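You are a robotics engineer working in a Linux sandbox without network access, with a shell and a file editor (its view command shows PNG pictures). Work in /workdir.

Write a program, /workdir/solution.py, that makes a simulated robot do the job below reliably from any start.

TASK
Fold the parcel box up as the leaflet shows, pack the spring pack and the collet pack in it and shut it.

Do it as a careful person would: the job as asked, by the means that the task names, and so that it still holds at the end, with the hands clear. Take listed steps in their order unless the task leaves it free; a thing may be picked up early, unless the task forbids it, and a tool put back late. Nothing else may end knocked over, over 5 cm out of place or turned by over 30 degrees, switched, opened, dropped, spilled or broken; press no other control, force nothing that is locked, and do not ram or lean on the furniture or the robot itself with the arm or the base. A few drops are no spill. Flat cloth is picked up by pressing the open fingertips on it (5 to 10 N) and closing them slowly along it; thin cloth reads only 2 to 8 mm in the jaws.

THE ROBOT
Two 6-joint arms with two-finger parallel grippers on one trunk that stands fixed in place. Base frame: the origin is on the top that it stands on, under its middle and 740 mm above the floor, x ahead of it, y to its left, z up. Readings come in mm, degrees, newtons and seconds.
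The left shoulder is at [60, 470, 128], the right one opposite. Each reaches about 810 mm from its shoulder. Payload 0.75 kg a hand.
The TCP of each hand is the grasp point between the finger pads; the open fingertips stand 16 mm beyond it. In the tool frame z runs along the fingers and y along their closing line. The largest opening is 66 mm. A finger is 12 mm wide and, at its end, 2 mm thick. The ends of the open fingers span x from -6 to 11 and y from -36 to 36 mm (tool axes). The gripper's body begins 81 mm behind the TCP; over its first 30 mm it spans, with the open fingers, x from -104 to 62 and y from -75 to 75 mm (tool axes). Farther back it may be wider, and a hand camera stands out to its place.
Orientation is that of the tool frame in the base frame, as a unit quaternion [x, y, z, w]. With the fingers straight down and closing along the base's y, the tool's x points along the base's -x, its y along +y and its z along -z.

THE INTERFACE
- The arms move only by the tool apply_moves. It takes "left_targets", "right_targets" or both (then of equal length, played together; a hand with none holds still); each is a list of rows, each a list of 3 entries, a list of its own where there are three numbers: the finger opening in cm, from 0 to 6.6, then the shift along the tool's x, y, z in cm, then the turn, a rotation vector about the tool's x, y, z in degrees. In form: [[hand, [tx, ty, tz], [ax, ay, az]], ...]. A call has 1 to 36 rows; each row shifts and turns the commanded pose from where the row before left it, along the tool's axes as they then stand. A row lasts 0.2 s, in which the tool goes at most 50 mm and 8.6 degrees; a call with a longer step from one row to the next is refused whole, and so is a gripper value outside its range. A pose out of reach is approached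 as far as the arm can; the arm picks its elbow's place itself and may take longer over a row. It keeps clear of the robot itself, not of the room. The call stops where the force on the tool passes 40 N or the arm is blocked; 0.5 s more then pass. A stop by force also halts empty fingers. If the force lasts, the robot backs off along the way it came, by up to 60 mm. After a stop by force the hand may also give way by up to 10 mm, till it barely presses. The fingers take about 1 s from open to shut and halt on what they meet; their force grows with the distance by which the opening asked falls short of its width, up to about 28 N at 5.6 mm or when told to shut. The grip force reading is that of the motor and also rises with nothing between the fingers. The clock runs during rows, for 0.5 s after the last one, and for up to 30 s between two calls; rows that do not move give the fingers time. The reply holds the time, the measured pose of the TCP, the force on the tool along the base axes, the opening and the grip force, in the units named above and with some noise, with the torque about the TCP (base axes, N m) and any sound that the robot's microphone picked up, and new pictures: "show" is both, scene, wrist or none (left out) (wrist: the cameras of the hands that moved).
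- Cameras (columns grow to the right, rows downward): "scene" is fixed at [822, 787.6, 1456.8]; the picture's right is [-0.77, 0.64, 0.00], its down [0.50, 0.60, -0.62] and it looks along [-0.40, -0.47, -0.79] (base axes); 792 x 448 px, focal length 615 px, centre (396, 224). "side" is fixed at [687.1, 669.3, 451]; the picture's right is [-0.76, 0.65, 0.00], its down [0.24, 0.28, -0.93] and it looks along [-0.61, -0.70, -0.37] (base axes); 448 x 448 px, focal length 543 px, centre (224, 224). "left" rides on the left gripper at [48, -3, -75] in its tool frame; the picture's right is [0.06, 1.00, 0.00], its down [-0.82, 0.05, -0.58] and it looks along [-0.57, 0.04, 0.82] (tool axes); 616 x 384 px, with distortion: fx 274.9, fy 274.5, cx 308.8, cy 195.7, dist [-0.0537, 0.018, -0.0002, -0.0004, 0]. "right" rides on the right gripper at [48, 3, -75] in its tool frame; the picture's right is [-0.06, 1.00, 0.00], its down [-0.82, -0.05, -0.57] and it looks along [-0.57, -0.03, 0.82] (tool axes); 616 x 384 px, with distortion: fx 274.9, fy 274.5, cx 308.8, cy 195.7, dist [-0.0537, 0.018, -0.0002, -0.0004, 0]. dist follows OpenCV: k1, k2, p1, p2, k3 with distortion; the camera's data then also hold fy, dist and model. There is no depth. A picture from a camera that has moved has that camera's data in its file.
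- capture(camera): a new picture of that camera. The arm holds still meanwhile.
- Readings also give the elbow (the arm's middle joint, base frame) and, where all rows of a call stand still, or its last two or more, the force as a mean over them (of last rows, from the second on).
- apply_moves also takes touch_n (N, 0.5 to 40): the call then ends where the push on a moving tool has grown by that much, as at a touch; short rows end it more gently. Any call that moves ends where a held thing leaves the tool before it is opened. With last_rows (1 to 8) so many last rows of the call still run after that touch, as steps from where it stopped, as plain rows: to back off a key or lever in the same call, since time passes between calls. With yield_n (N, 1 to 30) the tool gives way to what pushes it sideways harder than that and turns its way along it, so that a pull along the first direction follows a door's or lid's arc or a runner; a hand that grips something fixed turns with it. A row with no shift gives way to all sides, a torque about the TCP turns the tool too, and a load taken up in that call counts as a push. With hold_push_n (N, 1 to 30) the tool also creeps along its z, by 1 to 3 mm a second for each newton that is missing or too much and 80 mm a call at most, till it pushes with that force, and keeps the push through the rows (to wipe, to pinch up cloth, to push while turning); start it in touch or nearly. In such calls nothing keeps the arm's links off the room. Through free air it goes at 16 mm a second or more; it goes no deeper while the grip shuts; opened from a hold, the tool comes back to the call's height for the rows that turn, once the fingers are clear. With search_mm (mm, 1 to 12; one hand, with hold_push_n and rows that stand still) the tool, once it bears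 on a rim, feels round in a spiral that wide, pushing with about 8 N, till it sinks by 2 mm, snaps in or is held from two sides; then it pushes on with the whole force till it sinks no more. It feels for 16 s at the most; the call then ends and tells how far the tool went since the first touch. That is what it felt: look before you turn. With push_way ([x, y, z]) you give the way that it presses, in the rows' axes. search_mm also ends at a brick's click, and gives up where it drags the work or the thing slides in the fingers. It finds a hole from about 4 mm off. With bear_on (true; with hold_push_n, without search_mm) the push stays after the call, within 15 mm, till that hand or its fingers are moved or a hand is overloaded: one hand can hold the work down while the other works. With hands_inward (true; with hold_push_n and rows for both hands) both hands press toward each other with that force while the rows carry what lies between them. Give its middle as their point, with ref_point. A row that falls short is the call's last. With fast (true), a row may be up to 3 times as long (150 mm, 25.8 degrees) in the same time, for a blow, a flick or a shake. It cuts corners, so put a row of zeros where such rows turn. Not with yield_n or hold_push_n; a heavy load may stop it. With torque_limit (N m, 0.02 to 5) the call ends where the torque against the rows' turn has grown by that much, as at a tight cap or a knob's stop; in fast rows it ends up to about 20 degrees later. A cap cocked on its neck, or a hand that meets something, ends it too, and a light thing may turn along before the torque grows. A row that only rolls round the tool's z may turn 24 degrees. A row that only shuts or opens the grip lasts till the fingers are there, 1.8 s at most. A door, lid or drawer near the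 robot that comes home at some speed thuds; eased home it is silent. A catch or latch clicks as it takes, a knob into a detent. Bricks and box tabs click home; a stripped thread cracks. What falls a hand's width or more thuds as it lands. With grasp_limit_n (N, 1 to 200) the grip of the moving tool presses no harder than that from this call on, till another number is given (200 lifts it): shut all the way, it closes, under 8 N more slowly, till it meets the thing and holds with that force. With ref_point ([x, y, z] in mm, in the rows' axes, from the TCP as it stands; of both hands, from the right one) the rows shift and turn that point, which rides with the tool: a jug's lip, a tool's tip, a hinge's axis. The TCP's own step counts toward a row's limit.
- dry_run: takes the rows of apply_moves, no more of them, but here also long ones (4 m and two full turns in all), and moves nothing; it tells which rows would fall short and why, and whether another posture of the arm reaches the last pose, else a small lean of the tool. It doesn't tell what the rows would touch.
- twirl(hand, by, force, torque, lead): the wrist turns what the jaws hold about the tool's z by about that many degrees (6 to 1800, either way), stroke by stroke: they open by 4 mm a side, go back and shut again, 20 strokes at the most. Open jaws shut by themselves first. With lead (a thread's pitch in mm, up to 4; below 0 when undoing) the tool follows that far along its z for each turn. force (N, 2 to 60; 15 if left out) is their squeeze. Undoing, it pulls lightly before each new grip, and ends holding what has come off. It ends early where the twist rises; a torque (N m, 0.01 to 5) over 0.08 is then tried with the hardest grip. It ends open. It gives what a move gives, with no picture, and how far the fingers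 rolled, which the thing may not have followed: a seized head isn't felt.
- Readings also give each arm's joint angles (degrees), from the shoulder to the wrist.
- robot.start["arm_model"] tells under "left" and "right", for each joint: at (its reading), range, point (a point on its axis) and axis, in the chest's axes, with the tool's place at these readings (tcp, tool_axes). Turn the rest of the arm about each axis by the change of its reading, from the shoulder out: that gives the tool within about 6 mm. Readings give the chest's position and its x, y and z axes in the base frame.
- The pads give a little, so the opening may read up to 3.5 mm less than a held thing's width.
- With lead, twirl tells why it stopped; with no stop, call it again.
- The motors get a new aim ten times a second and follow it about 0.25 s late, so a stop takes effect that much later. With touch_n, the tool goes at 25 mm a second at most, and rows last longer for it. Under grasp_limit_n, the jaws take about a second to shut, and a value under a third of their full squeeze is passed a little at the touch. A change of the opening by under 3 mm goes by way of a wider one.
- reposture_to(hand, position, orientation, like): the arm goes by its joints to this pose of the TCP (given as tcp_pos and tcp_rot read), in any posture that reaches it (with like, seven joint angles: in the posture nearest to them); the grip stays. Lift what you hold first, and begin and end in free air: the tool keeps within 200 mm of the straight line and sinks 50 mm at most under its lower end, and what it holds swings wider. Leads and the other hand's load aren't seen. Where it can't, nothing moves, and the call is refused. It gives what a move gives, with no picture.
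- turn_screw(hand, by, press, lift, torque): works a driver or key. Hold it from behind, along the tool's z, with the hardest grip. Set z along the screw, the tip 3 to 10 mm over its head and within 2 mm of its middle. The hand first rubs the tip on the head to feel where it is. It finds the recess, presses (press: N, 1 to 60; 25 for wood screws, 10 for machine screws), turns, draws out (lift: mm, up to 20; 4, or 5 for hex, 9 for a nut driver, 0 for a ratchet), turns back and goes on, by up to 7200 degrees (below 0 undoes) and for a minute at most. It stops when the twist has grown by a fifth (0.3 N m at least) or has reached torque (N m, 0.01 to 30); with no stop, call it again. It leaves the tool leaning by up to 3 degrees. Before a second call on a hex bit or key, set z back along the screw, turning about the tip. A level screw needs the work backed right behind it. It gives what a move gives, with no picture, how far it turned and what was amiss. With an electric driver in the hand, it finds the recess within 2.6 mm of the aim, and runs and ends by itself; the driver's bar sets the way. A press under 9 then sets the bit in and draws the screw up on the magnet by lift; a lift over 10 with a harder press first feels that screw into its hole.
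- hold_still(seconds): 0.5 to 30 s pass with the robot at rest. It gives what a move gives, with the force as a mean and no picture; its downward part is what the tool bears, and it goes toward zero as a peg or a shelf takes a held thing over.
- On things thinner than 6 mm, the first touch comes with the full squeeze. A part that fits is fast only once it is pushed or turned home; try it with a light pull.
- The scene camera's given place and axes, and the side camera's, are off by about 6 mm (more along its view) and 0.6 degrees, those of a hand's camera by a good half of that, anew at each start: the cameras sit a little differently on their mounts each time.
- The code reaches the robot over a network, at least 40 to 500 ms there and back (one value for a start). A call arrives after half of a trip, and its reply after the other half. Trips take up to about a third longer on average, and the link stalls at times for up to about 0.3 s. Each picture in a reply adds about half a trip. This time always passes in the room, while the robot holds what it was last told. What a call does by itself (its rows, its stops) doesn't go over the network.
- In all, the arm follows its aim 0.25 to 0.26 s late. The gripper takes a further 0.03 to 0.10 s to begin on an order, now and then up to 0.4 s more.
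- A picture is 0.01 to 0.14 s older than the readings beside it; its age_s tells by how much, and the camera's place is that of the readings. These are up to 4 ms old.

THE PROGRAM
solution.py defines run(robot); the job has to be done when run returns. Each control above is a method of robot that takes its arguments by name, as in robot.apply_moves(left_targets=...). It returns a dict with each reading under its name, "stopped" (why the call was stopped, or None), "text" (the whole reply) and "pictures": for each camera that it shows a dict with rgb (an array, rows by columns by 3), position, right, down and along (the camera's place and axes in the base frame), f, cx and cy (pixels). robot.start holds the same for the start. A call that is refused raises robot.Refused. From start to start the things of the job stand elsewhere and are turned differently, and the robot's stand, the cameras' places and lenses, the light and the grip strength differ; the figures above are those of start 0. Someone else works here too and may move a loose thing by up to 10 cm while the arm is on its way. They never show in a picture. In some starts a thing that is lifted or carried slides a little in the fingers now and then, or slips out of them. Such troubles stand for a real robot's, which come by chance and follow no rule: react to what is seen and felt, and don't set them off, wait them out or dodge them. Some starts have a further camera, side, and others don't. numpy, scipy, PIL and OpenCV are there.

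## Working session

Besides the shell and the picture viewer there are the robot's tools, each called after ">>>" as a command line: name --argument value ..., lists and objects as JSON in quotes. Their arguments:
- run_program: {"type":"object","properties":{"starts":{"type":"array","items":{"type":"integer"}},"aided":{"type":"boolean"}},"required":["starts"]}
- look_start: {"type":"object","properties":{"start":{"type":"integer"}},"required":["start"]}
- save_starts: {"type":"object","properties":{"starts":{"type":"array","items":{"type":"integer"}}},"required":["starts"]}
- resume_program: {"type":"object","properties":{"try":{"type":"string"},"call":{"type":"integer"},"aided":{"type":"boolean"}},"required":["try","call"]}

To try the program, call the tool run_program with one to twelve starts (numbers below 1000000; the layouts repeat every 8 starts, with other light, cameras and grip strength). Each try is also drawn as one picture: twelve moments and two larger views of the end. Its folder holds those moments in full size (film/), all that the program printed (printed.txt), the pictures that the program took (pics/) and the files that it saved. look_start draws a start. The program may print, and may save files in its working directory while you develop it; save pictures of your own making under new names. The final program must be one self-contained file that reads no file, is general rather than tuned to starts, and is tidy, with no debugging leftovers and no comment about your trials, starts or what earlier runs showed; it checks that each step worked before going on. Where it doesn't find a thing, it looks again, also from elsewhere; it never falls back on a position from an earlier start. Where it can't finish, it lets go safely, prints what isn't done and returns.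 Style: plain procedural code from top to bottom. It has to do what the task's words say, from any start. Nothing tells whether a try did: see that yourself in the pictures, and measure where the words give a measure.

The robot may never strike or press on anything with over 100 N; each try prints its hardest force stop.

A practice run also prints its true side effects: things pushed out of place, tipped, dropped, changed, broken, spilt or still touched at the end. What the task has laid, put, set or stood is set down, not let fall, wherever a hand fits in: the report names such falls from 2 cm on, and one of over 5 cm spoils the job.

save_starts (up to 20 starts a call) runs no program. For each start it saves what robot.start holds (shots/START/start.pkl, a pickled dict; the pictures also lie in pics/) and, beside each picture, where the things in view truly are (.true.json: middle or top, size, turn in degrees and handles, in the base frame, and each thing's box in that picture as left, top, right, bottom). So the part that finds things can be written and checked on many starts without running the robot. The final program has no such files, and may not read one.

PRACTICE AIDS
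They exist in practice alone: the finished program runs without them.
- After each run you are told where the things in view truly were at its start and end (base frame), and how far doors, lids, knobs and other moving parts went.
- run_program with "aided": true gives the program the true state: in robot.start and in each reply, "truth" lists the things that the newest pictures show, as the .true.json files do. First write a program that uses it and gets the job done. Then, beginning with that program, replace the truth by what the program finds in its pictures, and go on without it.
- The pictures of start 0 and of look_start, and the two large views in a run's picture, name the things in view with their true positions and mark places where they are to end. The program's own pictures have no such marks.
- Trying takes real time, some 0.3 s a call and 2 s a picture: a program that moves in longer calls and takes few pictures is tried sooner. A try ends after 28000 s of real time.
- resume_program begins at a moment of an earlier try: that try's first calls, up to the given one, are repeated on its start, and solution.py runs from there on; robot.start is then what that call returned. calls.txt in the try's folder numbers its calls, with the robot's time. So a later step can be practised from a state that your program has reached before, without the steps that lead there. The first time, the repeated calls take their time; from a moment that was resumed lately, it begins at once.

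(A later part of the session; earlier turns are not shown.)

```bash
cd /workdir; cat dev/a_core.py; cat dev/f_main.py dev/g_run.py dev/h_head.py dev/exp10.py dev/build.sh dev/final.sh dev/resume.sh
```

```text
import re

import cv2
import numpy as np
from scipy.optimize import least_squares
from scipy.spatial.transform import Rotation as Rot

HANDS = ('left', 'right')
J6 = [0, 1, 3, 4, 5, 6]  # the joints that move, out of the seven that are read
UP = np.array([0, 0, 1.0])
HULL = [(0, 0, 16), (62, 0, -81), (-110, 0, -92), (0, 75, -81), (0, -75, -81)]  # the gripper's outmost points
STIFFNESS = [140, 260, 450, 60, 180, 20]  # of the joints, in N m per radian
S = {}


class Mishap(Exception):
    """A step went wrong and has to be tried again."""


class Stuck(Exception):
    """A step keeps going wrong."""


# ---- Poses ----

def unit(v):
    v = np.asarray(v, float)
    return v / np.linalg.norm(v)


def rotm(v):
    return cv2.Rodrigues(np.asarray(v, float))[0]


def rotv(R):
    return Rot.from_matrix(R).as_rotvec()


def mat(p, R=None):
    """The pose with this place and rotation."""
    T = np.eye(4)
    T[:3, 3] = p
    if R is not None:
        T[:3, :3] = R
    return T


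def inv(T):
    return mat(-T[:3, :3].T @ T[:3, 3], T[:3, :3].T)


def at(T, p):
    """These points, carried by the pose T."""
    return np.asarray(p, float) @ T[:3, :3].T + T[:3, 3]


def turned(point, turn):
    """The motion that turns about this point by this rotation vector."""
    R = rotm(turn)
    return mat(point - R @ point, R)


def frame(z, x):
    """The rotation with this z axis and an x axis as near to x as may be."""
    z = unit(z)
    x = unit(np.asarray(x, float) - z * np.dot(x, z))
    return np.column_stack([x, np.cross(z, x), z])


def ortho(R):
    u, _, v = np.linalg.svd(R)
    return u @ v


def blend(A, B, s):
    """The pose a fraction s of the way from A to B."""
    return mat(A[:3, 3] + s * (B[:3, 3] - A[:3, 3]), A[:3, :3] @ rotm(s * rotv(A[:3, :3].T @ B[:3, :3])))


def apart(A, B):
    """How far two poses are apart, in mm and in degrees."""
    return np.linalg.norm(A[:3, 3] - B[:3, 3]), np.degrees(np.linalg.norm(rotv(A[:3, :3].T @ B[:3, :3])))


def cross(a, b):
    return np.stack([a[..., 1] * b[..., 2] - a[..., 2] * b[..., 1], a[..., 2] * b[..., 0] - a[..., 0] * b[..., 2],
                     a[..., 0] * b[..., 1] - a[..., 1] * b[..., 0]], -1)


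# ---- The arms ----

def fk(A, q):
    """The tool's pose, and each joint's place and axis, at these joint angles."""
    R, t = np.eye(3), np.zeros(3)
    pts, axs = np.zeros((6, 3)), np.zeros((6, 3))
    for i in range(6):
        pts[i], axs[i] = R @ A['pt'][i] + t, R @ A['ax'][i]
        Q = rotm(axs[i] * (q[i] - A['at'][i]))
        R, t = Q @ R, Q @ (t - pts[i]) + pts[i]
    return mat(t, R) @ A['T'], pts, axs


def jac(T, pts, axs):
    return np.vstack([cross(axs, T[:3, 3] - pts).T, axs.T])


def ik(A, T, q):
    """Joint angles near q for a pose, and by how much they miss it."""
    q = np.array(q, float)
    W = np.array([1, 1, 1, 200, 200, 200.])
    for _ in range(50):
        F, pts, axs = fk(A, q)
        e = np.r_[T[:3, 3] - F[:3, 3], rotv(T[:3, :3] @ F[:3, :3].T)] * W
        if np.abs(e).max() < 0.02:
            break
        J = jac(F, pts, axs) * W[:, None]
        d = np.linalg.solve(J.T @ J + 10 * np.eye(6), J.T @ e)
        q = np.clip(q + d * min(1, 0.4 / np.abs(d).max()), *A['lim'].T)
    return q, np.abs(e).max()


def read_pose(r, h):
    return mat(r[h + '_tcp_pos'], Rot.from_quat(r[h + '_tcp_rot']).as_matrix())


def read_q(r, h):
    """An arm's joint angles, refined by the reading of its tool's pose."""
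    return ik({**S[h], 'lim': S[h]['lim'] + [-1, 1]}, S[h]['stand'] @ read_pose(r, h), np.radians(np.array(r[h + '_joint angles'])[J6]))[0]


def true_pose(h):
    """Where a hand truly is, with the errors of its joints' readings taken out."""
    return fk(S[h], S[h]['q'] + S[h]['off'])[0]


def goal(h):
    """Where a hand was last sent."""
    return fk(S[h], S[h]['goal'])[0]


def begin(robot):
    """Set up the arms' models from the robot's first readings."""
    r = robot.start
    S.update(robot=robot, last=r, clicks=0, packed={}, folds=dict.fromkeys(PANELS, 0.0))
    for h in HANDS:
        m = r['arm_model'][h]
        o = np.array([0, 0, r['chest position'][2]], float)
        S[h] = dict(at=np.radians(np.array(m['at'])[J6]), lim=np.radians(np.array(m['range'])[J6]),
                    pt=np.array(m['point'])[J6] + o, ax=np.array([unit(m['axis'][i]) for i in J6]),
                    T=mat(np.array(m['tcp']) + o, ortho(np.array(m['tool_axes']).T)),
                    off=np.zeros(6), stand=np.eye(4), grip=66.0, servo=np.array([0.18, 0.10, 0.2, 0.42]), way=np.zeros(6))
        S[h]['cov'] = np.diag(np.r_[np.zeros(6), 0.04, 0.03, 0.2, 0.1] ** 2)
        S[h]['q'] = read_q(r, h)
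        S[h]['mount'] = inv(read_pose(r, h)) @ given_pose(r['pictures'][h])
        resync(h)


def lag_terms(A, q, way):
    """How far each joint rests from its aim: a fixed part, and a part linear in the servo figures (radians)."""
    _, pts, _ = fk(A, q)
    r = np.linalg.norm((pts - pts[1])[:, :2], axis=1) * np.sign((pts - pts[1])[:, :2] @ (pts[4] - pts[1])[:2])
    load = (7.2 * r[2] + 3.3 * r[3] + 2.8 * r[4] + 7.1 * r[5]) / 1000
    L = np.zeros((6, 4))
    L[1, :2] = load, -way[1] * (load + 4.5)
    L[2, 2:] = 1, -way[2]
    return np.radians(-way * [0.14, 0, 0, 0.16, 0.27, 0.15]), np.radians(L)


def lag(A, q, way):
    fixed, L = lag_terms(A, q, way)
    return fixed + L @ A['servo']


def resync(h):
    """Take a hand's present place as its aim, as the robot does after a stop."""
    A = S[h]
    A['way'] = np.zeros(6)
    A['goal'] = A['q'] + A['off']
    A['cmd'] = fk(A, A['q'] - lag(A, A['q'], A['way']))[0]
    doubt(h)


def doubt(h):
    """Take the robot's hidden aim for this hand to be only roughly known."""
    A, X = S[h], np.eye(6)
    X[:3, 3:] = cross(np.eye(3), -A['cmd'][:3, 3]).T
    A['cov'][:6, :], A['cov'][:, :6] = 0, 0
    A['cov'][:6, :6] = X @ np.diag(np.array([4, 4, 7, 0.012, 0.012, 0.012]) ** 2) @ X.T


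def learn(h):
    """After a free move, refine the estimate of the robot's hidden aim and of the joints' friction."""
    A = S[h]
    qc, _ = ik(A, A['cmd'], A['q'])
    F, pts, axs = fk(A, qc)
    X = np.eye(6)
    X[:3, 3:] = cross(np.eye(3), F[:3, 3]).T
    fixed, L = lag_terms(A, A['q'], A['way'])
    H = np.hstack([np.linalg.pinv(jac(F, pts, axs)) @ X, L])
    y = A['q'] - qc - fixed - L @ A['servo']
    sd = np.radians([0.1, 0.2, 0.18, 0.2, 0.2, 0.25]) + np.radians([.1, .8, .3, .1, .2, .1]) * (1 - np.abs(A['way']))
    C = H @ A['cov'] @ H.T
    sd *= np.maximum(1, np.abs(y) / np.sqrt(np.diag(C) + sd ** 2) / 1.5)
    K = A['cov'] @ H.T @ np.linalg.inv(C + np.diag(sd ** 2))
    x = K @ y
    A['cov'] = A['cov'] - K @ H @ A['cov']
    A['cmd'] = mat(x[:3], rotm(x[3:6])) @ A['cmd']
    A['servo'] = A['servo'] + x[6:]


def note(r):
    """Take in a reply of the robot's."""
    S['last'] = r
    S['clicks'] += r['text'].count('click')
    for h in HANDS:
        S[h]['q'] = read_q(r, h)
    record(r)  # DEBUG


def play(tracks, rest=1, free=(), **options):
    """Run joint tracks {hand: [(q, grip), ...]} of equal length, with the joints' lag made up for."""
    rows, steps = {h: [] for h in tracks}, []
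    for i in range(len(next(iter(tracks.values())))):
        aims = {}
        for h, track in tracks.items():
            A, (q, grip) = S[h], track[i]
            A['way'] = np.clip(A['way'] + (q - A['goal']) / np.radians(0.15), -1, 1)
            A['goal'], A['grip'] = q, grip
            aims[h] = fk(A, q - A['off'] - lag(A, q, A['way']))[0]
        n = 1 + int(max(max(d / 49, a / 8.4) for d, a in (apart(S[h]['cmd'], aims[h]) for h in tracks)))
        steps += [i] * n
        for h in tracks:
            start = S[h]['cmd']
            rows[h] += [row_to(h, blend(start, aims[h], k / n)) for k in range(1, n + 1)]
    for h in tracks:
        rows[h] += [row_to(h, S[h]['cmd'])] * rest
    for i in range(0, len(steps) + rest, 36):
        extra = options if i + 36 >= len(steps) + rest else {}
        try:
            r = S['robot'].apply_moves(**{h + '_targets': rows[h][i:i + 36] for h in tracks}, **extra)
        except S['robot'].Refused as refusal:
            r = {**S['last'], 'stopped': None, 'text': f'out of reach: {refusal}'}
        note(r)
        if r['stopped'] or 'out of reach' in r['text']:
            print(' STOP', r['stopped'], [l for l in r['text'].split('\n') if 'out of reach' in l])  # DEBUG
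            whole = {h: tracks.get(h) or [(S[h]['goal'], S[h]['grip'])] * (steps[-1] + 1 if steps else 1) for h in HANDS}
            for h in HANDS if r['stopped'] else tracks:
                resync(h)
            slip = re.search(r'row (\d+) \((left|right) hand\): the held thing left', r['stopped'] or '')
            done = steps[min(i + int(slip[1]), len(steps) - 1)] if slip and steps else 0
            if not slip or whole[slip[2]][done][1] == 0:
                raise Mishap(r['stopped'] or 'a pose was out of reach')
            # Card that slides along half-open fingers is reported as lost, but the move may go on.
            return play({h: track[done:] for h, track in whole.items()}, rest, **options)
    for h in free:
        learn(h)


def row_to(h, aim):
    """The row that brings a hand's commanded pose to this aim."""
    D, S[h]['cmd'] = inv(S[h]['cmd']) @ aim, aim
    return [float(S[h]['grip']) / 10, (D[:3, 3] / 10).tolist(), np.degrees(rotv(D[:3, :3])).tolist()]


def move(paths, step=25, turn=5, joints=False, **options):
    """Move through the waypoints {hand: [(pose, grip), ...]}, straight or by the joints."""
    tracks = {h: [] for h in paths}
    now = {h: (S[h]['goal'], S[h]['grip']) for h in paths}
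    for i in range(max(len(p) for p in paths.values())):
        legs, n = {}, 1
        for h, path in paths.items():
            T, grip = path[min(i, len(path) - 1)]
            start = fk(S[h], now[h][0])[0]
            T = start if T is None else T
            d, a = apart(start, T)
            q = None
            if joints:
                q = solve(h, T)
                a = max(a, np.degrees(np.abs(q - now[h][0]).max()) * 0.7)
            legs[h] = start, T, q, now[h][1] if grip is None else grip
            n = max(n, int(np.ceil(d / step)), int(np.ceil(a / turn)))
        for h, (start, T, end, grip) in legs.items():
            q = q0 = now[h][0]
            for k in range(1, n + 1):
                if joints:
                    q = q0 + (end - q0) * k / n
                else:
                    q, miss = ik(S[h], blend(start, T, k / n), q)
                    if miss > 3:
                        raise Mishap(f'the {h} hand cannot reach its place')
                tracks[h].append((q, grip))
            now[h] = q, grip
    play(tracks, **options)


def solve(h, T):
    """Joint angles for a pose, in the elbow-up posture with the wrist bent down."""
    A = S[h]
    best = None
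    wrist = at(T, [0, 0, -200])[:2] - A['pt'][1][:2]
    side = 1 if h == 'right' else -1
    for roll in (0, 1.8, -1.8):
        q, miss = ik(A, T, [side * np.arctan2(wrist[1], wrist[0]), 0.3, 1.4, 0, 1.2, roll])
        cost = miss + 5 * (q[4] < 0) + 0.1 * abs(q[3])
        if best is None or cost < best[0]:
            best = cost, q, miss
        if cost < 0.3:
            break
    if best[2] > 3:
        raise Mishap(f'the {h} hand cannot reach its place')
    return best[1]


def plan_frame(x, y, yaw):
    """The box's own frame: a away from the mast, b toward the front wall, z up; mirrored if the front is on the right."""
    front = np.array([np.sin(yaw), -np.cos(yaw), 0])
    out = np.array([front[1], -front[0], 0]) * np.sign(front[1])
    return mat([x, y, 0], np.column_stack([out, front, [0, 0, 1]]))


def tool(p, z, x, tip=(0, 0, 16)):
    """The tool pose that puts its point tip at p, with its axes z and x; all in the box's frame."""
    B = S['box']
    R = frame(B[:3, :3] @ np.asarray(z, float), B[:3, :3] @ np.asarray(x, float))
    tip = np.array(tip, float) * [1, np.linalg.det(B[:3, :3]), 1]
    return mat(at(B, p) - R @ tip, R)


def pressed(h, T, force, tip=(0, 0, 16)):
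    """The aim that makes a hand which is stopped at pose T push with this force (N, in the box's frame)."""
    q = solve(h, T)
    F, pts, axs = fk(S[h], q)
    arms = cross(axs, at(F, np.array(tip) * [1, np.linalg.det(S['box'][:3, :3]), 1]) - pts) / 1000
    return fk(S[h], q + arms @ (S['box'][:3, :3] @ np.asarray(force, float)) / STIFFNESS)[0]


# ---- The job ----

def glance(hands):
    """Fresh views from these hands' cameras."""
    play({h: [] for h in hands}, show='wrist')
    return [make_view(S['last']['pictures'][h], camera_pose(h, S[h]['q']), *S[h]['traits']) for h in hands]


def scene_view():
    r = S['robot'].capture(camera='scene')
    record(r)  # DEBUG
    return fixed_view(r['pictures']['scene'])


def go_to_rest(height=0):
    """Take the hands to where their cameras overlook the box; the lid hand keeps above a lid that may stand half open."""
    over_lid = 110 if 35 < S['folds']['back'] + S['folds']['lid'] < 100 else height
    hover(F=(raised(rest_pose(S['F']), height), 66), K=(raised(rest_pose(S['K']), over_lid), 66))


def let_go():
    """Take the load off the hands, open them and draw them clear."""
    def ease(h):
        return true_pose(h), S[h]['grip']

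    def release(h):
        width = S['last'][h + '_grip_width']
        return None, min(66, width + 14) if S[h]['grip'] < width - 0.8 else S[h]['grip']

    def back_off(h):
        return goal(h) @ mat([0, 0, -35]), None

    def rise(h):
        return raised(goal(h), np.clip(160 - at(goal(h), HULL)[:, 2].min(), 0, 150)), None

    for aim in (ease, release, back_off, rise):
        for h in HANDS:
            try:
                move({h: [aim(h)]}, step=10, rest=3)
            except Mishap as mishap:
                print(f'While letting go: {mishap}.')


def survey():
    """Find the blank, in the scene picture or else from the hands, and learn from views of it where each hand truly is."""
    scene, shots = scene_view(), []
    for q in np.radians(SURVEY):
        n = 1 + int(max(np.degrees(np.abs(q - S[h]['goal']).max()) for h in HANDS) / 7)
        play({h: [(p, 66) for p in np.linspace(S[h]['goal'], q, n + 1)[1:]] for h in HANDS}, rest=2, free=HANDS, show='wrist')
        shots += [(h, S[h]['q'], S['last']['pictures'][h]) for h in HANDS]
    for h in HANDS:
        S[h]['traits'] = camera_traits([picture for hand, _, picture in shots if hand == h])
    for views in ([scene], [make_view(picture, camera_pose(h, q), *S[h]['traits']) for h, q, picture in shots]):
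        finds = [search_box(views, plan_frame(210, 0, yaw), S['folds'], 150, range(-30, 31, 3), 10) for yaw in (0, np.pi)]
        arms, box, agreeing = calibrate(shots, max(finds, key=lambda find: find[0])[1])
        if agreeing >= 5:
            break
    else:
        raise Mishap('the views of the flat blank do not agree')
    for h in HANDS:
        correct_arm(h, *arms[h])
    S['box'], (S['F'], S['K']) = box, HANDS if box[1, 1] > 0 else HANDS[::-1]
    calibrated(agreeing)  # DEBUG


def look(guesses, creases=()):
    """Find the box and measure these creases; if it is not where it was, seek it in the scene picture and look from higher up."""
    expected = guesses[0], S['box']  # DEBUG
    for height in (0, 60, 110):
        attempt('drawing the hands back', go_to_rest, height)
        fit, box, folds = locate(glance(HANDS), S['box'], guesses, creases)
        looked(creases, fit, box, folds, expected)  # DEBUG
        if fit > SURE - 0.12:
            S['box'], S['folds'] = box, folds
            return
        S['box'], creases = search_box([scene_view()], S['box'], folds, 150, range(-30, 31, 3), 8)[1], PANELS
    raise Stuck('the box cannot be made out')


def attempt(what, step, *args):
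    """Run a step; if it goes wrong, let go and say so."""
    try:
        step(*args)
        return True
    except Mishap as mishap:
        print(f'Trouble with {what}: {mishap}.')
        trace()  # DEBUG
        let_go()
        return False


def bring_to(nearest, farthest, b):
    """Have the box square to the robot, so far ahead of the mast and b toward the front hand, where both hands have room."""
    side, margin = np.sign(S['box'][1, 1]), min(14, (farthest - nearest) / 2)
    for _ in range(4):
        x = S['box'][0, 3]
        place = plan_frame(np.clip(x, nearest + margin, farthest - margin), b * side, np.pi * (side > 0))
        if nearest <= x <= farthest and abs(S['box'][1, 3] - b * side) < 9 and apart(place, S['box'])[1] < 3:
            return
        attempt('sliding the box', slide_box if S['folds']['front'] > 75 else slide_blank, place)
        look([S['folds']])


def secure(what, place, outcome, step, *args):
    """Repeat a step till it has worked. The outcome gives the usual and the least angle of each crease that it bends."""
    for _ in range(5):
        if place:
            bring_to(*place)
        guesses = [{**S['folds'], **{name: usual for name, (usual, _) in outcome.items()}}, S['folds']]
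        smooth = attempt(what, step, *args)
        look(guesses[::1 if smooth else -1] if outcome else guesses[:1], outcome)
        if (smooth or outcome) and all(S['folds'][name] >= least for name, (_, least) in outcome.items()):
            return
    raise Stuck(f'{what} keeps going wrong')


# Joint angles from which the hands' cameras survey the flat blank.
SURVEY = [[-21, -24, 144, 57, 90, 50], [23, 3, 115, 33, 87, -85], [46, 16, 81, 15, 86, -128],
          [108, 1, 124, -50, 75, -54], [114, -7, 128, -53, 71, 24], [63, -8, 118, 30, 55, 72], [55, -11, 111, 6, 72, -36]]


def stages():
    """The job's steps: what each does, where the box has to be for it, its outcome, and its function."""
    middle, forward, ways = (206, 218, -20), (220, 232, 66), (1, -1)
    open_lid = {'back': (25, 12), 'lid': (0, -9)}
    latched = {'front': (90, 80), 'top': (84, 0), 'inner': (95, 0),
               **{name: (89, 0) for s in ways for name in (('side', s), ('ear', s, 1))}}
    return [('the far side wall', (160, 197, -25), {('side', 1): (66, 55)}, fold_side, 1),
            ('the near side wall', (219, 231, -32), {('side', -1): (66, 55)}, fold_side, -1),
            *[('an ear', middle, {('ear', s, e): (71, 55)}, fold_ear, s, e) for e in ways for s in (-1, 1)],
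            ('the crease of the inner wall', middle, {'front': (1, -9), 'top': (61, 45)}, crease_top),
            ('the front wall', middle, {'front': (48, 38), 'top': (50, 35)}, raise_front),
            ('the inner wall', middle, latched, roll_front),
            ('the tabs', None, {}, lock_tabs),
            ('the back wall', forward, {**open_lid, 'flap': (0, -9), **{('ear', s, -1): (82, 0) for s in ways}}, raise_back),
            *[('a wing', forward, {**open_lid, ('wing', s): (56, 40)}, crease_wing, s) for s in ways],
            ('the flap', forward, {**open_lid, 'flap': (60, 40)}, crease_flap),
            ('packing the spring pack', None, {}, fill_box, 'spring'),
            ('packing the collet pack', None, {}, fill_box, 'spring', 'collet'),
            ('tucking the wings in', forward, {'back': (90, 75), 'lid': (59, 40), **{('wing', s): (87, 0) for s in ways}}, tuck_wings),
            ('shutting the lid', None, {'lid': (91, 84), 'flap': (89, 75)}, tuck_flap)]


def run(robot):
    begin(robot)
    steps = stages()
    try:
        if not any(attempt('the survey', survey) for _ in range(3)):
            raise Stuck('the flat blank cannot be made out')
        look([S['folds']])
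        while steps:
            secure(*steps[0])
            steps.pop(0)
        print('The box is folded, packed and shut.')
    except (Stuck, Mishap, np.linalg.LinAlgError) as trouble:
        let_go()
        print(f'Giving up, as {trouble}. Not done: ' + ', '.join(dict.fromkeys(step[0] for step in steps)) + '.')
"""Fold a parcel box from its flat blank, pack the spring pack and the collet pack in it, and shut it.

Lengths are in mm. Steps are planned in the box's own frame (see plan_frame). The hand on the side of the
front wall is called F, the hand on the side of the lid K. S holds what is known of the arms and the box.
"""


def run(robot):
    try:
        if 'BLOB' in globals() and robot.start['t'] > 1:
            first = restore(robot, BLOB)
        else:
            first = 0
            begin(Counted(robot))
            if not any(attempt('the survey', survey) for _ in range(3)):
                raise Stuck('the flat blank cannot be made out')
            look([S['folds']])
        for i, (what, *step) in list(enumerate(stages()))[first:globals().get('LAST', 99)]:
            if i in globals().get('ONLY', range(99)):
                checkpoint(i)
                print('--', i, what, S['robot'].n)
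                secure(what, *step)
        print('DONE')
    except (Stuck, Mishap) as e:
        print('STUCK', e)
    finally:
        dump()
#!/bin/bash
cd /workdir; cat dev/a_core.py dev/b_card.py dev/c_see.py dev/d_steps.py dev/e_lid.py dev/f_main.py dev/dbg.py dev/$1.py > solution.py
#!/bin/bash
# Build the final solution.py, without the debugging lines.
cd /workdir; cat dev/{h_head,a_core,b_card,c_see,d_steps,e_lid,f_main,g_run}.py | grep -vE '# DEBUG$|^\s*(snap|where)\(' > solution.py; python3 -m py_compile solution.py && (python3 -m pyflakes solution.py 2>/dev/null; wc -l solution.py)
#!/bin/bash
# resume.sh RUN_startS stage [last] [exp]: build solution.py that goes on from that stage's checkpoint; prints the call number
cd /workdir; dev/build.sh ${4:-exp10}
python3 - "$@" <<'P'
import sys,base64,pickle
b=open(f'runs/{sys.argv[1]}/ck{sys.argv[2]}.pkl','rb').read()
open('solution.py','a').write(f"\nBLOB = {base64.b64encode(b)!r}\nLAST = {sys.argv[3] if len(sys.argv)>3 else 99}\n")
print('try',sys.argv[1],'call',pickle.loads(b)['n'])
P
```

```bash
cd /workdir; cat dev/b_card.py | head -20; sed -n 1,75p dev/d_steps.py; cat dev/t_lib.py; cat dev/mock.py
```

```text
# ---- The blank ----

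def both(half):
    """An outline made of this half and its mirror image."""
    return half + [(-a, b) for a, b in half[::-1]]


def make_panels():
    """Each panel of the flat blank: its parent, a point on its crease, the way out from there, and its outline."""
    panels = dict(
        base=(None, (0, 0), (0, 1), both([(91.2, -96.6), (91.2, 96.6)])),
        front=('base', (0, 96.6), (0, 1), both([(92.4, 96.6), (92.4, 149.6)])),
        top=('front', (0, 149.6), (0, 1), both([(88.8, 149.6), (88.8, 156.5)])),
        inner=('top', (0, 156.5), (0, 1), both([(88.8, 156.5), (86, 208), (66, 208), (66, 210.9), (35, 210.9), (35, 208)])),
        back=('base', (0, -96.6), (0, -1), both([(91.3, -149.5), (91.3, -96.6)])),
        lid=('back', (0, -149.5), (0, -1), both([(87, -332.6), (87, -149.5)])),
        flap=('lid', (0, -332.6), (0, -1), both([(70, -376.6), (82, -332.6)])))
    side = [(91.2, -93.1), (144.3, -93.1), (144.3, 93.1), (91.2, 93.1)]


# ---- Folding the box ----

def toward(h):
    """The way from the box toward this hand's shoulder."""
    return np.array([0, 1.0 if h == S['F'] else -1.0, 0])


def tilted(way, degrees):
    """The upward direction, tilted toward way."""
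    return np.sin(np.radians(degrees)) * np.asarray(way, float) + np.cos(np.radians(degrees)) * UP


def raised(T, height):
    return mat(T[:3, 3] + height * UP, T[:3, :3])


def holding_pose(h, a, b, lean):
    """The pose in which a hand holds the card down at (a, b), leaning toward its shoulder."""
    return tool([a, b, 3], -tilted(toward(h), lean), toward(h), (8, 0, 16))


def rest_pose(h):
    return tool(toward(h) * 190 + [20, 0, 170], -tilted(toward(h), 10), toward(h))


def hover(**poses):
    """Go through free air to where a step begins."""
    hands = [S[role] for role in poses]
    move({S[role]: [pose] for role, pose in poses.items()}, joints=True, rest=2)
    for h in hands:
        if apart(true_pose(h), goal(h))[0] > 6:
            print('ASTRAY', h, apart(true_pose(h), goal(h)))  # DEBUG
            doubt(h)
        learn(h)


def hold_down(h, T, force=22):
    """Lower the fingertips to pose T and press down there."""
    move({h: [(raised(T, 12), None)]}, free=[h])
    move({h: [(T, None), (pressed(h, T, -force * UP), None)]}, step=8)


def lift_off(h, T):
    move({h: [(T, None), (raised(T, 90), None)]})


def check_grip(h, least, most):
    """Make sure that a hand's opening fits what it should be holding."""
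    if not least <= S['last'][h + '_grip_width'] <= most:
        raise Mishap(f"the {h} hand's grip reads {S['last'][h + '_grip_width']} mm")


def on_panel(name, folds, along, r, face=0):
    """A point r from a panel's crease, and the panel's outward direction, with the creases at these angles."""
    _, point, out, _ = PANELS[name]
    P, out = panel_pose(name, {**S['folds'], **folds}), np.array([*out, 0.0])
    return at(P, np.array([*point, 1.5 + 1.5 * face]) + along * np.abs(out[[1, 0, 2]]) + r * out), P[:3, :3] @ out


def flap_grasp(name, folds, along, x, r=22, slant=0):
    """The grasp over the free edge of a panel, reaching to r from its crease."""
    p, way = on_panel(name, folds, along, r)
    return tool(p, -way - slant * np.array(x), x, (3, 0, 16))


def edge_finger(h, name, along, x, angle, r, lean, gap=66, force=0):
    """The pose and opening that put the outer fingertip under a flap, r from its crease, bearing on it with this force."""
    out = np.array([*PANELS[name][2], 0.0])
    tip = 3, np.sign(np.cross(-UP, x) @ out) * gap / 2, 16
    T = tool(on_panel(name, {name: angle}, along, r, -1)[0], -tilted(out, lean), x, tip)
    return pressed(h, T, force * tilted(-out, angle), tip), gap


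import sys,pickle,importlib.util,numpy as np,time,cv2,glob
sys.path.insert(0,'dev')
from util import LAY
sp=importlib.util.spec_from_file_location('sol','solution.py'); M=importlib.util.module_from_spec(sp); sp.loader.exec_module(M)
globals().update({k:getattr(M,k) for k in dir(M) if not k.startswith('__')})
def err(B,T):
    D=inv(T)@B; return np.r_[D[:2,3],np.degrees(np.arctan2(D[1,0],D[0,0]))].round(2)
def load(run):
    D=pickle.load(open(glob.glob(f'runs/{run}*/log.pkl')[0] if '_' not in run else f'runs/{run}/log.pkl','rb'))
    for r in [D['start']]+[l['r'] for l in D['log']]:
        for p in (r.get('pictures') or {}).values():
            if np.ndim(p['rgb'])<3: p['rgb']=cv2.imdecode(p['rgb'],1)[:,:,::-1].copy()
    class R: start=D['start']
    begin(R); S['folds']={k:0. for k in PANELS}; DBG['G']=D.get('G',np.eye(4))
    return D['log']
def overlay(v,T,box,folds,sc=1,flip=True):
    im=cv2.resize(np.uint8(np.clip(v['rgb'][:,:,::-1],0,255)),None,fx=sc,fy=sc,interpolation=cv2.INTER_CUBIC if sc>=1 else cv2.INTER_AREA)
    panel,local,uv,n,clear=outline(v,T,all_panels(box,folds))
    f,real=find_edges(v,uv,n,2.5) if len(uv) else ([],[])
    for u,r,d,k in zip(uv,real,f,n):
        cv2.circle(im,tuple(np.int32(((u+.5)*sc-.5)*16)),14,(0,int(255*r),int(255*(1-r))),-1,cv2.LINE_AA,4)
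    return im[::-1,::-1].copy() if flip else im
def cached(run):
    D=pickle.load(open(f'cache/{run}.pkl','rb'))
    shots=D['shots'] if D['shots']['left'] else pickle.load(open('cache/049_start31.pkl','rb'))['shots']
    tr={h:camera_traits([p for q,p in shots[h]]) for h in HANDS}
    for l in D['looks']: l['views']=[make_view(l['pics'][h],l['cams'][h],*tr[h]) for h in HANDS]
    return D['looks']
def sheet(ims,cols,name='m.png'):
    h=max(i.shape[0] for i in ims); w=max(i.shape[1] for i in ims)
    ims=[cv2.copyMakeBorder(i,0,h-i.shape[0],0,w-i.shape[1],0) for i in ims]
    while len(ims)%cols: ims.append(ims[0]*0)
    cv2.imwrite(name,np.vstack([np.hstack(ims[i:i+cols]) for i in range(0,len(ims),cols)]))
"""Run solution.py on a kinematic stand-in and print the small clearances of each call."""
import sys,pickle,importlib.util,numpy as np
sys.path.insert(0,'dev')
from util import LAY
from scipy.spatial import cKDTree
from scipy.spatial.transform import Rotation as Rot
sp=importlib.util.spec_from_file_location('sol','solution.py'); M=importlib.util.module_from_spec(sp); sp.loader.exec_module(M)
def boxpts(x0,x1,y0,y1,z0,z1,d=7):
    g=np.stack(np.meshgrid(*[np.linspace(a,b,max(2,int((b-a)/d)+1)) for a,b in((x0,x1),(y0,y1),(z0,z1))],indexing='ij'),-1)
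    m=np.ones(g.shape[:3],bool); m[1:-1,1:-1,1:-1]=False; return g[m]
BODY=dict(rail=boxpts(-37,25,-75,75,-104,-76),cam=boxpts(25,62,-22,22,-96,-72),big=np.vstack([boxpts(-110,-55,-22,22,-140,-92),boxpts(-55,-30,-15,15,-130,-105)]),motor=boxpts(-35,35,-35,35,-180,-104),wrist=boxpts(-40,40,-40,40,-235,-180,10))
def fingers(g):
    P=[]
    for z in np.arange(16,-77,-4.):
        x0,x1=np.interp(-z,[-16,52],[-3,-28]),np.interp(-z,[-16,52],[9,28]); y0=np.interp(-z,[-16,55],[0,6.5]); y1=np.interp(-z,[-16,35,55],[1.5,23,27])
        p=boxpts(x0,x1,y0,y1,z,z,4)+[0,g/2,0]; P+=[p,p*[1,-1,1]]
    return np.unique(np.vstack(P),axis=0)
def cardpts(name):
    import cv2
    poly=np.array(M.PANELS[name][3],np.float32); P=[]
    for a,b in zip(poly,np.roll(poly,1,0)): P+=list(np.linspace(a,b,int(np.linalg.norm(a-b)/3)+2))
    P+=[(x,y) for x in np.arange(poly[:,0].min(),poly[:,0].max(),4) for y in np.arange(poly[:,1].min(),poly[:,1].max(),4) if cv2.pointPolygonTest(poly,(float(x),float(y)),False)>0]
    return cKDTree(np.c_[np.array(P),np.full(len(P),1.5)])
CARD={k:cardpts(k) for k in M.PANELS}
class Refused(Exception): pass
class Robot:
    mock=True; Refused=Refused
    def __init__(s,n,pose=None):
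        s.start=pickle.load(open(f'shots/{n}/start.pkl','rb')); s.start['mock']=True; x,y,a=pose or LAY[n%8]; s.box=M.plan_frame(x,y,np.radians(a)); s.folds={}; s.front=n%8==7; s.r=dict(s.start); s.r['pictures']={}; s.n=0; s.t=0
    def apply_moves(s,**k): return s.r
    def hold_still(s,**k): return s.r
R=Robot(int(sys.argv[1]),[float(x) for x in sys.argv[2].split(',')] if len(sys.argv)>2 else None)
import os
for kv in os.environ.get('FOLDS','').split():
    k,v=kv.split('=')
    for n in M.PANELS:
        if n==k or n[0]==k: R.folds[n]=float(v)
def play(tracks,rest=1,free=(),tag='',**o):
    S=M.S; worst={}; S['last']=R.r; n=len(next(iter(tracks.values()))); R.n+=1; R.t+=.2*(n+rest)+.5
    def put(k,d,lim=12):
        if d<lim: worst[k]=min(worst.get(k,99),d)
    for i in range(n):
        for h in tracks:
            S[h]['goal'],S[h]['grip']=tracks[h][i]; S[h]['q']=S[h]['goal']-S[h]['off']
            m=np.degrees(np.minimum(S[h]['goal']-S[h]['lim'][:,0],S[h]['lim'][:,1]-S[h]['goal']))
            put(f'{h[0]}.j{m.argmin()+1}',m.min(),5)
            if abs(S[h]['goal'][4])<.2: put(f'{h[0]}.wrist-straight',np.degrees(abs(S[h]['goal'][4])))
        if i%2 and i<n-1: continue
        W={}
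        for h in M.HANDS:
            T,pts,_=M.fk(S[h],S[h]['goal']); W[h]={p:M.at(T,v) for p,v in dict(BODY,fing=fingers(S[h]['grip'])).items()}
            u=M.unit(pts[4]-pts[3]); e=M.frame(u,[.01,.02,1]); W[h]['arm']=pts[4]+boxpts(-33,33,-33,33,-270,0,14)@e.T
        for p,v in W['left'].items():
            t=cKDTree(v)
            for q,w in W['right'].items(): put(f'l.{p}-r.{q}',t.query(w,distance_upper_bound=15)[0].min())
        for h in tracks:
            for p,v in W[h].items():
                rr=np.hypot(v[:,0],v[:,1]); put(f'{h[0]}.{p}-mast',min((rr-22).min(),np.hypot(np.maximum(rr-46,0),np.maximum(v[:,2]-75,0)).min()),float(os.environ.get("MAST",22)))
                for y in (470,-470): put(f'{h[0]}.{p}-base',np.hypot(np.maximum(np.hypot(v[:,0]-60,v[:,1]-y)-55,0),np.maximum(v[:,2]-170,0)).min())
                if p!='fing': put(f'{h[0]}.{p}-table',v[:,2].min())
                if R.front:
                    w=M.at(M.inv(M.mat([475,-22,0],M.rotm([0,0,np.radians(4)]))),v)
                    put(f'{h[0]}.{p}-leaflet',np.linalg.norm(np.maximum(0,np.c_[(-96.5+.364*w[:,2]-w[:,0])*.94,np.abs(w[:,1])-210,w[:,2]-265]),axis=1).min(),22)
                if not R.front: put(f'{h[0]}.{p}-behind',(v[:,0]+70+.36*v[:,2]).min())
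                if p in('arm','wrist') and v[:,2].min()>300: continue
                loc=M.at(M.inv(S['box']),v)
                for k,t in CARD.items():
                    if p=='fing' and not sys._getframe(1).f_locals.get('joints'): continue
                    put(f'{h[0]}.{p}-{M.short(k)}',t.query(M.at(M.inv(M.panel_pose(k,S['folds'])),loc),distance_upper_bound=15)[0].min()-1.5,8)
    if os.environ.get('Q'): print(R.n,*[(h[0],np.degrees(S[h]['goal']).round()) for h in tracks])
    if worst: print(R.n,[f.f_code.co_name+':'+str(f.f_lineno) for f in (sys._getframe(2),sys._getframe(3)) if f.f_code.co_name not in ('hover','hold_down')][0],' '.join(f'{k}={v:.0f}' for k,v in worst.items()))
    return True
M.play=play; M.pressed=lambda h,T,*a,**k:T; M.dump=lambda:None; M.DBG['mock']=True
PK={0:((79,306,-155),(217,252,161)),1:((13,286,165),(231,302,-177)),2:((42,240,-176),(198,307,-153)),3:((67,313,-155),(200,322,-144)),4:((49,296,148),(267,272,178)),5:((4,331,149),(189,345,-164)),6:((-2,275,139),(223,327,151)),7:((270,-292,-15),(34,-340,22))}
def survey():
    S=M.S; S['box']=R.box; S['F'],S['K']=M.HANDS if R.box[1,1]>0 else M.HANDS[::-1]
    for h in M.HANDS: S[h]['goal']=S[h]['q']=np.radians(M.SURVEY[-1])
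    return True
NOW={}
def pack_at(name):
    x,y,a=(eval(os.environ['PACKS']) if 'PACKS' in os.environ else PK[int(sys.argv[1])%8])[name!='spring']
    return NOW.setdefault(name,M.mat([x,y,0],M.rotm([0,0,np.radians(a)])))
def find_pack(name):
    M.go_to_rest()
    if os.environ.get('SEEK'):
        for x in (130,0): M.hover(F=M.over_pack(M.mat([x,270*M.S['box'][1,1],0]),190))
    P=pack_at(name); M.hover(F=M.over_pack(P,115)); return P,None
_dp,_cp=M.draw_pack,M.carry_pack
def draw_pack(P,shift):
    _dp(P,shift); print('draw',P[:2,3],shift); P[:3,3]+=shift
def carry_pack(name,P):
    NOW[name]=_cp(name,P); return NOW[name]
M.draw_pack=draw_pack; M.carry_pack=carry_pack; M.see_pack=lambda v,name,*a:pack_at(name); M.glance=lambda h:[None]
M.survey=survey; M.look=lambda g,*a:(M.go_to_rest(),M.S.update(folds=dict(g[0]),clicks=2)); M.check_grip=lambda *a:None; M.find_pack=find_pack
for h in M.HANDS: R.r[h+'_grip_width']=46
_st=M.stages
if os.environ.get('FROM'):
    _sec=M.secure; _n=[0]
    def sec(*a):
        _n[0]+=1; M.play=play if _n[0]>int(os.environ['FROM']) else quick; _sec(*a)
    def quick(tracks,**o):
        for h,t in tracks.items():
            if t: M.S[h]['goal'],M.S[h]['grip']=t[-1]; M.S[h]['q']=t[-1][0]
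    M.secure=sec
exec(os.environ.get('PATCH',''))
M.run(R); print('calls',R.n,'time',round(R.t))
```

```bash
cd /workdir; cat dev/dbg.py; cat dev/exp24.py; ls runs | tail -40
```

```text
import pickle, sys
np.set_printoptions(suppress=True, linewidth=200, precision=1)
SHOWN, LOG, DBG = {}, [], dict(G=np.eye(4), truth=False, snaps=True)


def print(*a):
    import builtins
    with open('story.txt', 'a') as f:
        builtins.print(*a, file=f)
    if DBG.get('mock') or not str(a[0]).startswith((' ', '[', '--', 'calib')):
        builtins.print(*a)


def slim(r):
    pics = {c: {**p, 'rgb': cv2.imencode('.jpg', np.asarray(p['rgb'])[:, :, ::-1], [cv2.IMWRITE_JPEG_QUALITY, 97 if c != 'scene' else 85, cv2.IMWRITE_JPEG_SAMPLING_FACTOR, 0x111111])[1]} for c, p in (r.get('pictures') or {}).items()}
    return {**r, 'pictures': pics}


def record(r, tag=''):
    if not DBG.get('mock'):
        LOG.append(dict(r=slim(r), tag=tag, box=S.get('box', np.eye(4)), folds=dict(S['folds']), **{h: dict(q=S[h]['q'], goal=S[h]['goal'], cam=camera_pose(h, S[h]['q']) if 'mount' in S[h] else None, gain=S[h].get('traits', [None])[0], true=true_pose(h), aim=goal(h)) for h in HANDS}))


def dump():
    pickle.dump(dict(log=LOG, start=slim(S['robot'].start), G=DBG['G']), open('log.pkl', 'wb'))


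def key_of(n, mirror):
    w = n.replace('parcel box ', '').split()
    s = (1 if w[0] == 'left' else -1) * mirror
    if w[0] in ('left', 'right'):
        return ('side', s) if w[1] == 'side' else ('wing', s) if w[-1] == 'wing' else ('ear', s, 1 if w[1] == 'front' else -1)
    return {'front wall': 'front', 'wall top': 'top', 'inner wall': 'inner', 'back wall': 'back', 'lid': 'lid', 'lid flap': 'flap'}.get(' '.join(w))


def short(k):
    return k if isinstance(k, str) else k[0][0] + ''.join('+' if x > 0 else '-' for x in k[1:])


def true_state(r):
    things = {t['name']: t for t in r.get('truth') or []}
    P, Q = [], []
    for n, p in (('', (0, 0)), (' left side', (-91.2, 0)), (' right side', (91.2, 0)), (' front wall', (0, -96.6)), (' back wall', (0, 96.6))):
        t = things.get('parcel box' + n)
        if t:
            P.append(p); Q.append(t['pivot' if n else 'centre'][:2])
    B = None
    if len(P) > 1:
        P, Q = np.array(P) @ [1, 1j], np.array(Q) @ [1, 1j]
        yaw = np.angle(((Q - Q.mean()) * np.conj(P - P.mean())).sum())
        c = Q.mean() - P.mean() * np.exp(1j * yaw)
        B = DBG['G'] @ plan_frame(c.real, c.imag, yaw)
    mirror = round(np.linalg.det((S['box'] if B is None else B)[:3, :3]))
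    return B, {key_of(n, mirror): t['now'] for n, t in things.items() if 'now' in t and n.startswith('parcel box ')}, things


def box_err(B, T):
    D = inv(T) @ B
    return np.r_[D[:2, 3], np.degrees(np.arctan2(D[1, 0], D[0, 0]))]


def changes(folds):
    new = {k: v for k, v in folds.items() if abs(v - SHOWN.get(k, 0)) > 2.5}
    SHOWN.update(new)
    return sorted(f'{short(k)}={v:.0f}' for k, v in new.items())


def snap(tag='', cam='scene'):
    if DBG.get('mock') or not DBG['snaps']:
        return
    r = S['robot'].capture(camera=cam)
    record(r, tag)
    B, folds, things = true_state(r)
    tilt = things.get('parcel box', {}).get('tilt')
    print(f"  [{len(LOG)}] {tag}", '' if B is None else box_err(B, S['box']), f'tilt{tilt}' if tilt else '', *changes(folds), *[l for l in S['last']['text'].split('\n') if 'heard' in l.lower()])


def calibrated(n):
    B = true_state(S['last'])[0]
    if B is not None:
        DBG['G'] = S['box'] @ inv(B)
    print('calibrated', n, S['box'][:2, 3], *[np.degrees(S[h]['off']) for h in HANDS])


def mock_folds(**k):
    if DBG.get('mock'):
        S['folds'].update(k)


def looked(creases, q, box, fit, expected):
    B, folds, things = true_state(S['last'])
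    LOG[-1].update(tag='look', creases=list(creases), expected=expected)
    print(f"[{len(LOG)}] t={S['last']['t']:.0f} look q{q:.2f}", box[:2, 3], f'moved{box_err(box, expected[1])}' if B is None else f"err{box_err(box, B)} moved{box_err(B, expected[1])}", *[f"{short(k)}:{fit[k]:.0f}" + (f"/{folds[k]:.0f}" if k in folds else '') for k in creases], '|', *changes(folds))
    if DBG['truth'] and B is not None:
        box[:] = B
        fit.update(folds)


def where(h, tip=(0, 0, 16)):
    if DBG.get('mock'):
        return
    B = S['box']
    tip = np.array(tip, float) * [1, np.linalg.det(B[:3, :3]), 1]
    g = at(inv(B), at(fk(S[h], S[h]['goal'])[0], tip))
    p = at(inv(B), at(true_pose(h), tip))
    print(f"      {h[0]} at{p} off{p - g} F{np.array(S['last'][h + '_wrist_force']) @ B[:3, :3]} g{S['last'][h + '_grip_width']}")


def packed(name, clear, P):
    t = true_state(S['last'])[2].get(name + ' pack') if not DBG.get('mock') else None
    LOG[-1].update(tag='pack ' + name)
    print(f'  [{len(LOG)}] {name} clear {clear:.2f}', P if P is None else P[:3, 3], P if P is None else round(np.degrees(np.arctan2(P[1, 0], P[0, 0]))), t and (at(DBG['G'], t['centre']), t.get('turn', t.get('yaw')), t.get('tilt')))


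def trace():
    import traceback
    print('    in', *[f'{f.name}:{f.lineno}' for f in traceback.extract_tb(sys.exc_info()[2])[1:]])


def edge(tag, h, name, along, width, sign):
    if DBG.get('mock'):
        return
    B, f, things = true_state(S['last'])
    if name not in f:
        return
    out = np.array([*PANELS[name][2], 0.0])
    e, way = on_panel(name, f, along, width, -1)
    n = np.cross(np.cross(out, UP), way)
    p = at(inv(S['box'] if B is None else B) @ true_pose(h), np.array([3, sign * S[h]['grip'] / 2 * np.linalg.det(S['box'][:3, :3]), 16]))
    F = lambda h: (np.array(S["last"][h + "_wrist_force"]) @ S["box"][:3, :3]).round()
    print(f'  {short(name)} {tag} r{(p - e) @ way:5.1f} n{(p - e) @ n:4.1f} F{F(h)} H{F([k for k in HANDS if k != h][0])}', *[f'{short(k)}={v:.0f}' for k, v in f.items() if abs(v) > 0.6 and (k == name or isinstance(k, str))], '' if B is None else box_err(B, S['box']))


class Counted:
    def __init__(self, robot, n=0):
        self.robot, self.n, self.start, self.Refused = robot, n, robot.start, robot.Refused

    def __getattr__(self, name):
        def call(**k):
            self.n += 1
            return getattr(self.robot, name)(**k)
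        return call


def checkpoint(i):
    if not DBG.get('mock'):
        pickle.dump(dict(S={k: v for k, v in S.items() if k not in ('robot', 'last', 'dbg')}, G=DBG['G'], n=S['robot'].n, i=i), open(f'ck{i}.pkl', 'wb'))


def restore(robot, blob):
    import base64
    ck = pickle.loads(base64.b64decode(blob))
    S.update(ck['S'], robot=Counted(robot, ck['n']), last=robot.start)
    DBG['G'] = ck['G']
    S.setdefault('packed', {}); S.setdefault('fallen', False)
    return ck['i'] + globals().get('SKIP', 0)


def fault(h, grasp, gate, put):
    """Drop the pack on purpose at the next listed b."""
    if globals().get('DROPS'):
        t = DROPS.pop(0)
        if t is not None:
            move({h: [(raised(T, 75), 0) for T in (grasp, gate, tool([0, t, 6], -UP, [-1, 0, 0], (3, 0, 16)))]})
            move({h: [(None, 52)]}, rest=2)
            move({h: [(None, 0)]}, rest=2)
            check_grip(h, 40, 48)


def tips(tag):
    """Fingertips (a, l, d) in the lid's true frame."""
    if DBG.get('mock'):
        return
    r = S['robot'].capture(camera='scene')
    record(r, tag)
    B, f, things = true_state(r)
    SHOWN.update(f)
    L = inv((S['box'] if B is None else B) @ lid_frame(SHOWN['back'], SHOWN['lid']))
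    m = np.linalg.det(S['box'][:3, :3])
    pts = [at(L @ true_pose(h), [3, y * S['last'][h + '_grip_width'] / 2, 16]) * [1, 1, -1] for h, y in ((S['F'], 0), (S['K'], 1), (S['K'], -1))]
    pts[1:] = sorted(pts[1:], key=lambda p: -p[0])
    print(f'  {tag:8s}', '' if B is None else box_err(B, S['box']), f"t{things.get('parcel box', {}).get('tilt')}", *[f'{short(k)}={SHOWN[k]:.0f}' for k in ('back', 'lid', ('wing', 1), ('wing', -1))], *[p.round().astype(int) for p in pts])


def tp(tag):
    r = S['robot'].capture(camera='scene'); record(r, tag)
    r2 = S['robot'].capture(camera=S['F']); record(r2, tag)
    things = {**true_state(r)[2], **true_state(r2)[2]}
    print('  ', tag, *[(n[:3], at(DBG['G'], things[n + ' pack']['centre']), things[n + ' pack']['yaw'], things[n + ' pack']['tilt']) for n in PACKS if n + ' pack' in things], S['last'][S['F'] + '_wrist_force'], S['last'][S['F'] + '_grip_width'])


def run(robot):
    try:
        begin(Counted(robot))
        survey()
        look([S['folds']])
        h = S['F']
        print(' shoulder', S[h]['pt'][0])
        o = S[h]['pt'][0] * [1, 1, 0]
        for az in (-130, -90):
            hover(F=over_pack(mat(o + 80 * np.array([np.cos(np.radians(az)), np.sin(np.radians(az)), 0])), 115))
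            glance([h])
        P, _ = find_pack('spring')
        Q, _ = find_pack('collet')
        B = inv(S['box'])
        out = (B @ Q)[:3, 0] * np.copysign(1, (B @ Q)[0, 0])
        grasp = tool((B @ Q)[:3, 3] + 5 * UP + 22 * out, -tilted(out, 25), -out, (3, 0, 16))
        Q = mat(Q[:3, 3], frame(UP, -S['box'][:3, :3] @ out))
        G = inv(Q) @ grasp
        move({h: [(raised(grasp, 30), 60)]}, free=[h])
        move({h: [(grasp, 60)]}, step=5)
        move({h: [(None, 0)]}, rest=3)
        move({h: [(raised(grasp, 60), 0)]})
        tp('lifted')

        def held(p, way, pitch=0):
            return mat(p, frame(UP, way) @ rotm([0, np.radians(pitch), 0])) @ mat([-37.5, 0, 0]) @ G, 0
        u = P[:3, 0] * np.sign(P[0, 0]); v = P[:3, 1] * np.sign(P[1, 1])
        c = P[:3, 3] + 25 * u
        way = unit(v - 0.6 * u)
        hover(F=held(c + 70 * UP, way, 6))
        move({h: [held(c + 26 * UP, way, 6)]}, free=[h], rest=2)
        tp('above')
        for z in (16, 13):
            move({h: [held(c + z * UP, way, 6)]}, step=3, rest=2)
            tp(f'press{z}'); where(h)
            move({h: [held(c + z * UP - 12 * way, way, 6)]}, step=3, rest=2)
            tp('dragged'); where(h)
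            move({h: [held(c + 26 * UP, way, 6)]}, step=6, rest=2)
        e = P[:3, 3] + (55 + 22.5 + 6) * u - 7.5 * v
        move({h: [held(e + 30 * UP, v, 6)]}, free=[h])
        move({h: [held(e + 11 * UP, v, 6)]}, step=5, rest=2)
        tp('beside'); where(h)
        for d in (16, 26, 36, 46):
            move({h: [held(e + 11 * UP - d * u, v, 6)]}, step=3, rest=2)
            tp(f'push{d}')
    except (Stuck, Mishap) as e:
        print('STUCK', e); trace()
    finally:
        dump()
064_start58
064_start69
065_start69
066_start69
067_start69
068_start69
069_start69
070_start69
071_start69
072_start2
073_start69
074_start69
075_start69
076_start69
077_start69
078_start70
078_start71
078_start72
078_start73
078_start74
078_start75
078_start76
078_start77
078_start78
078_start79
078_start80
078_start81
082_start82
082_start83
082_start84
082_start85
082_start86
082_start87
082_start88
082_start89
082_start90
082_start91
082_start92
082_start93
083_start2
```

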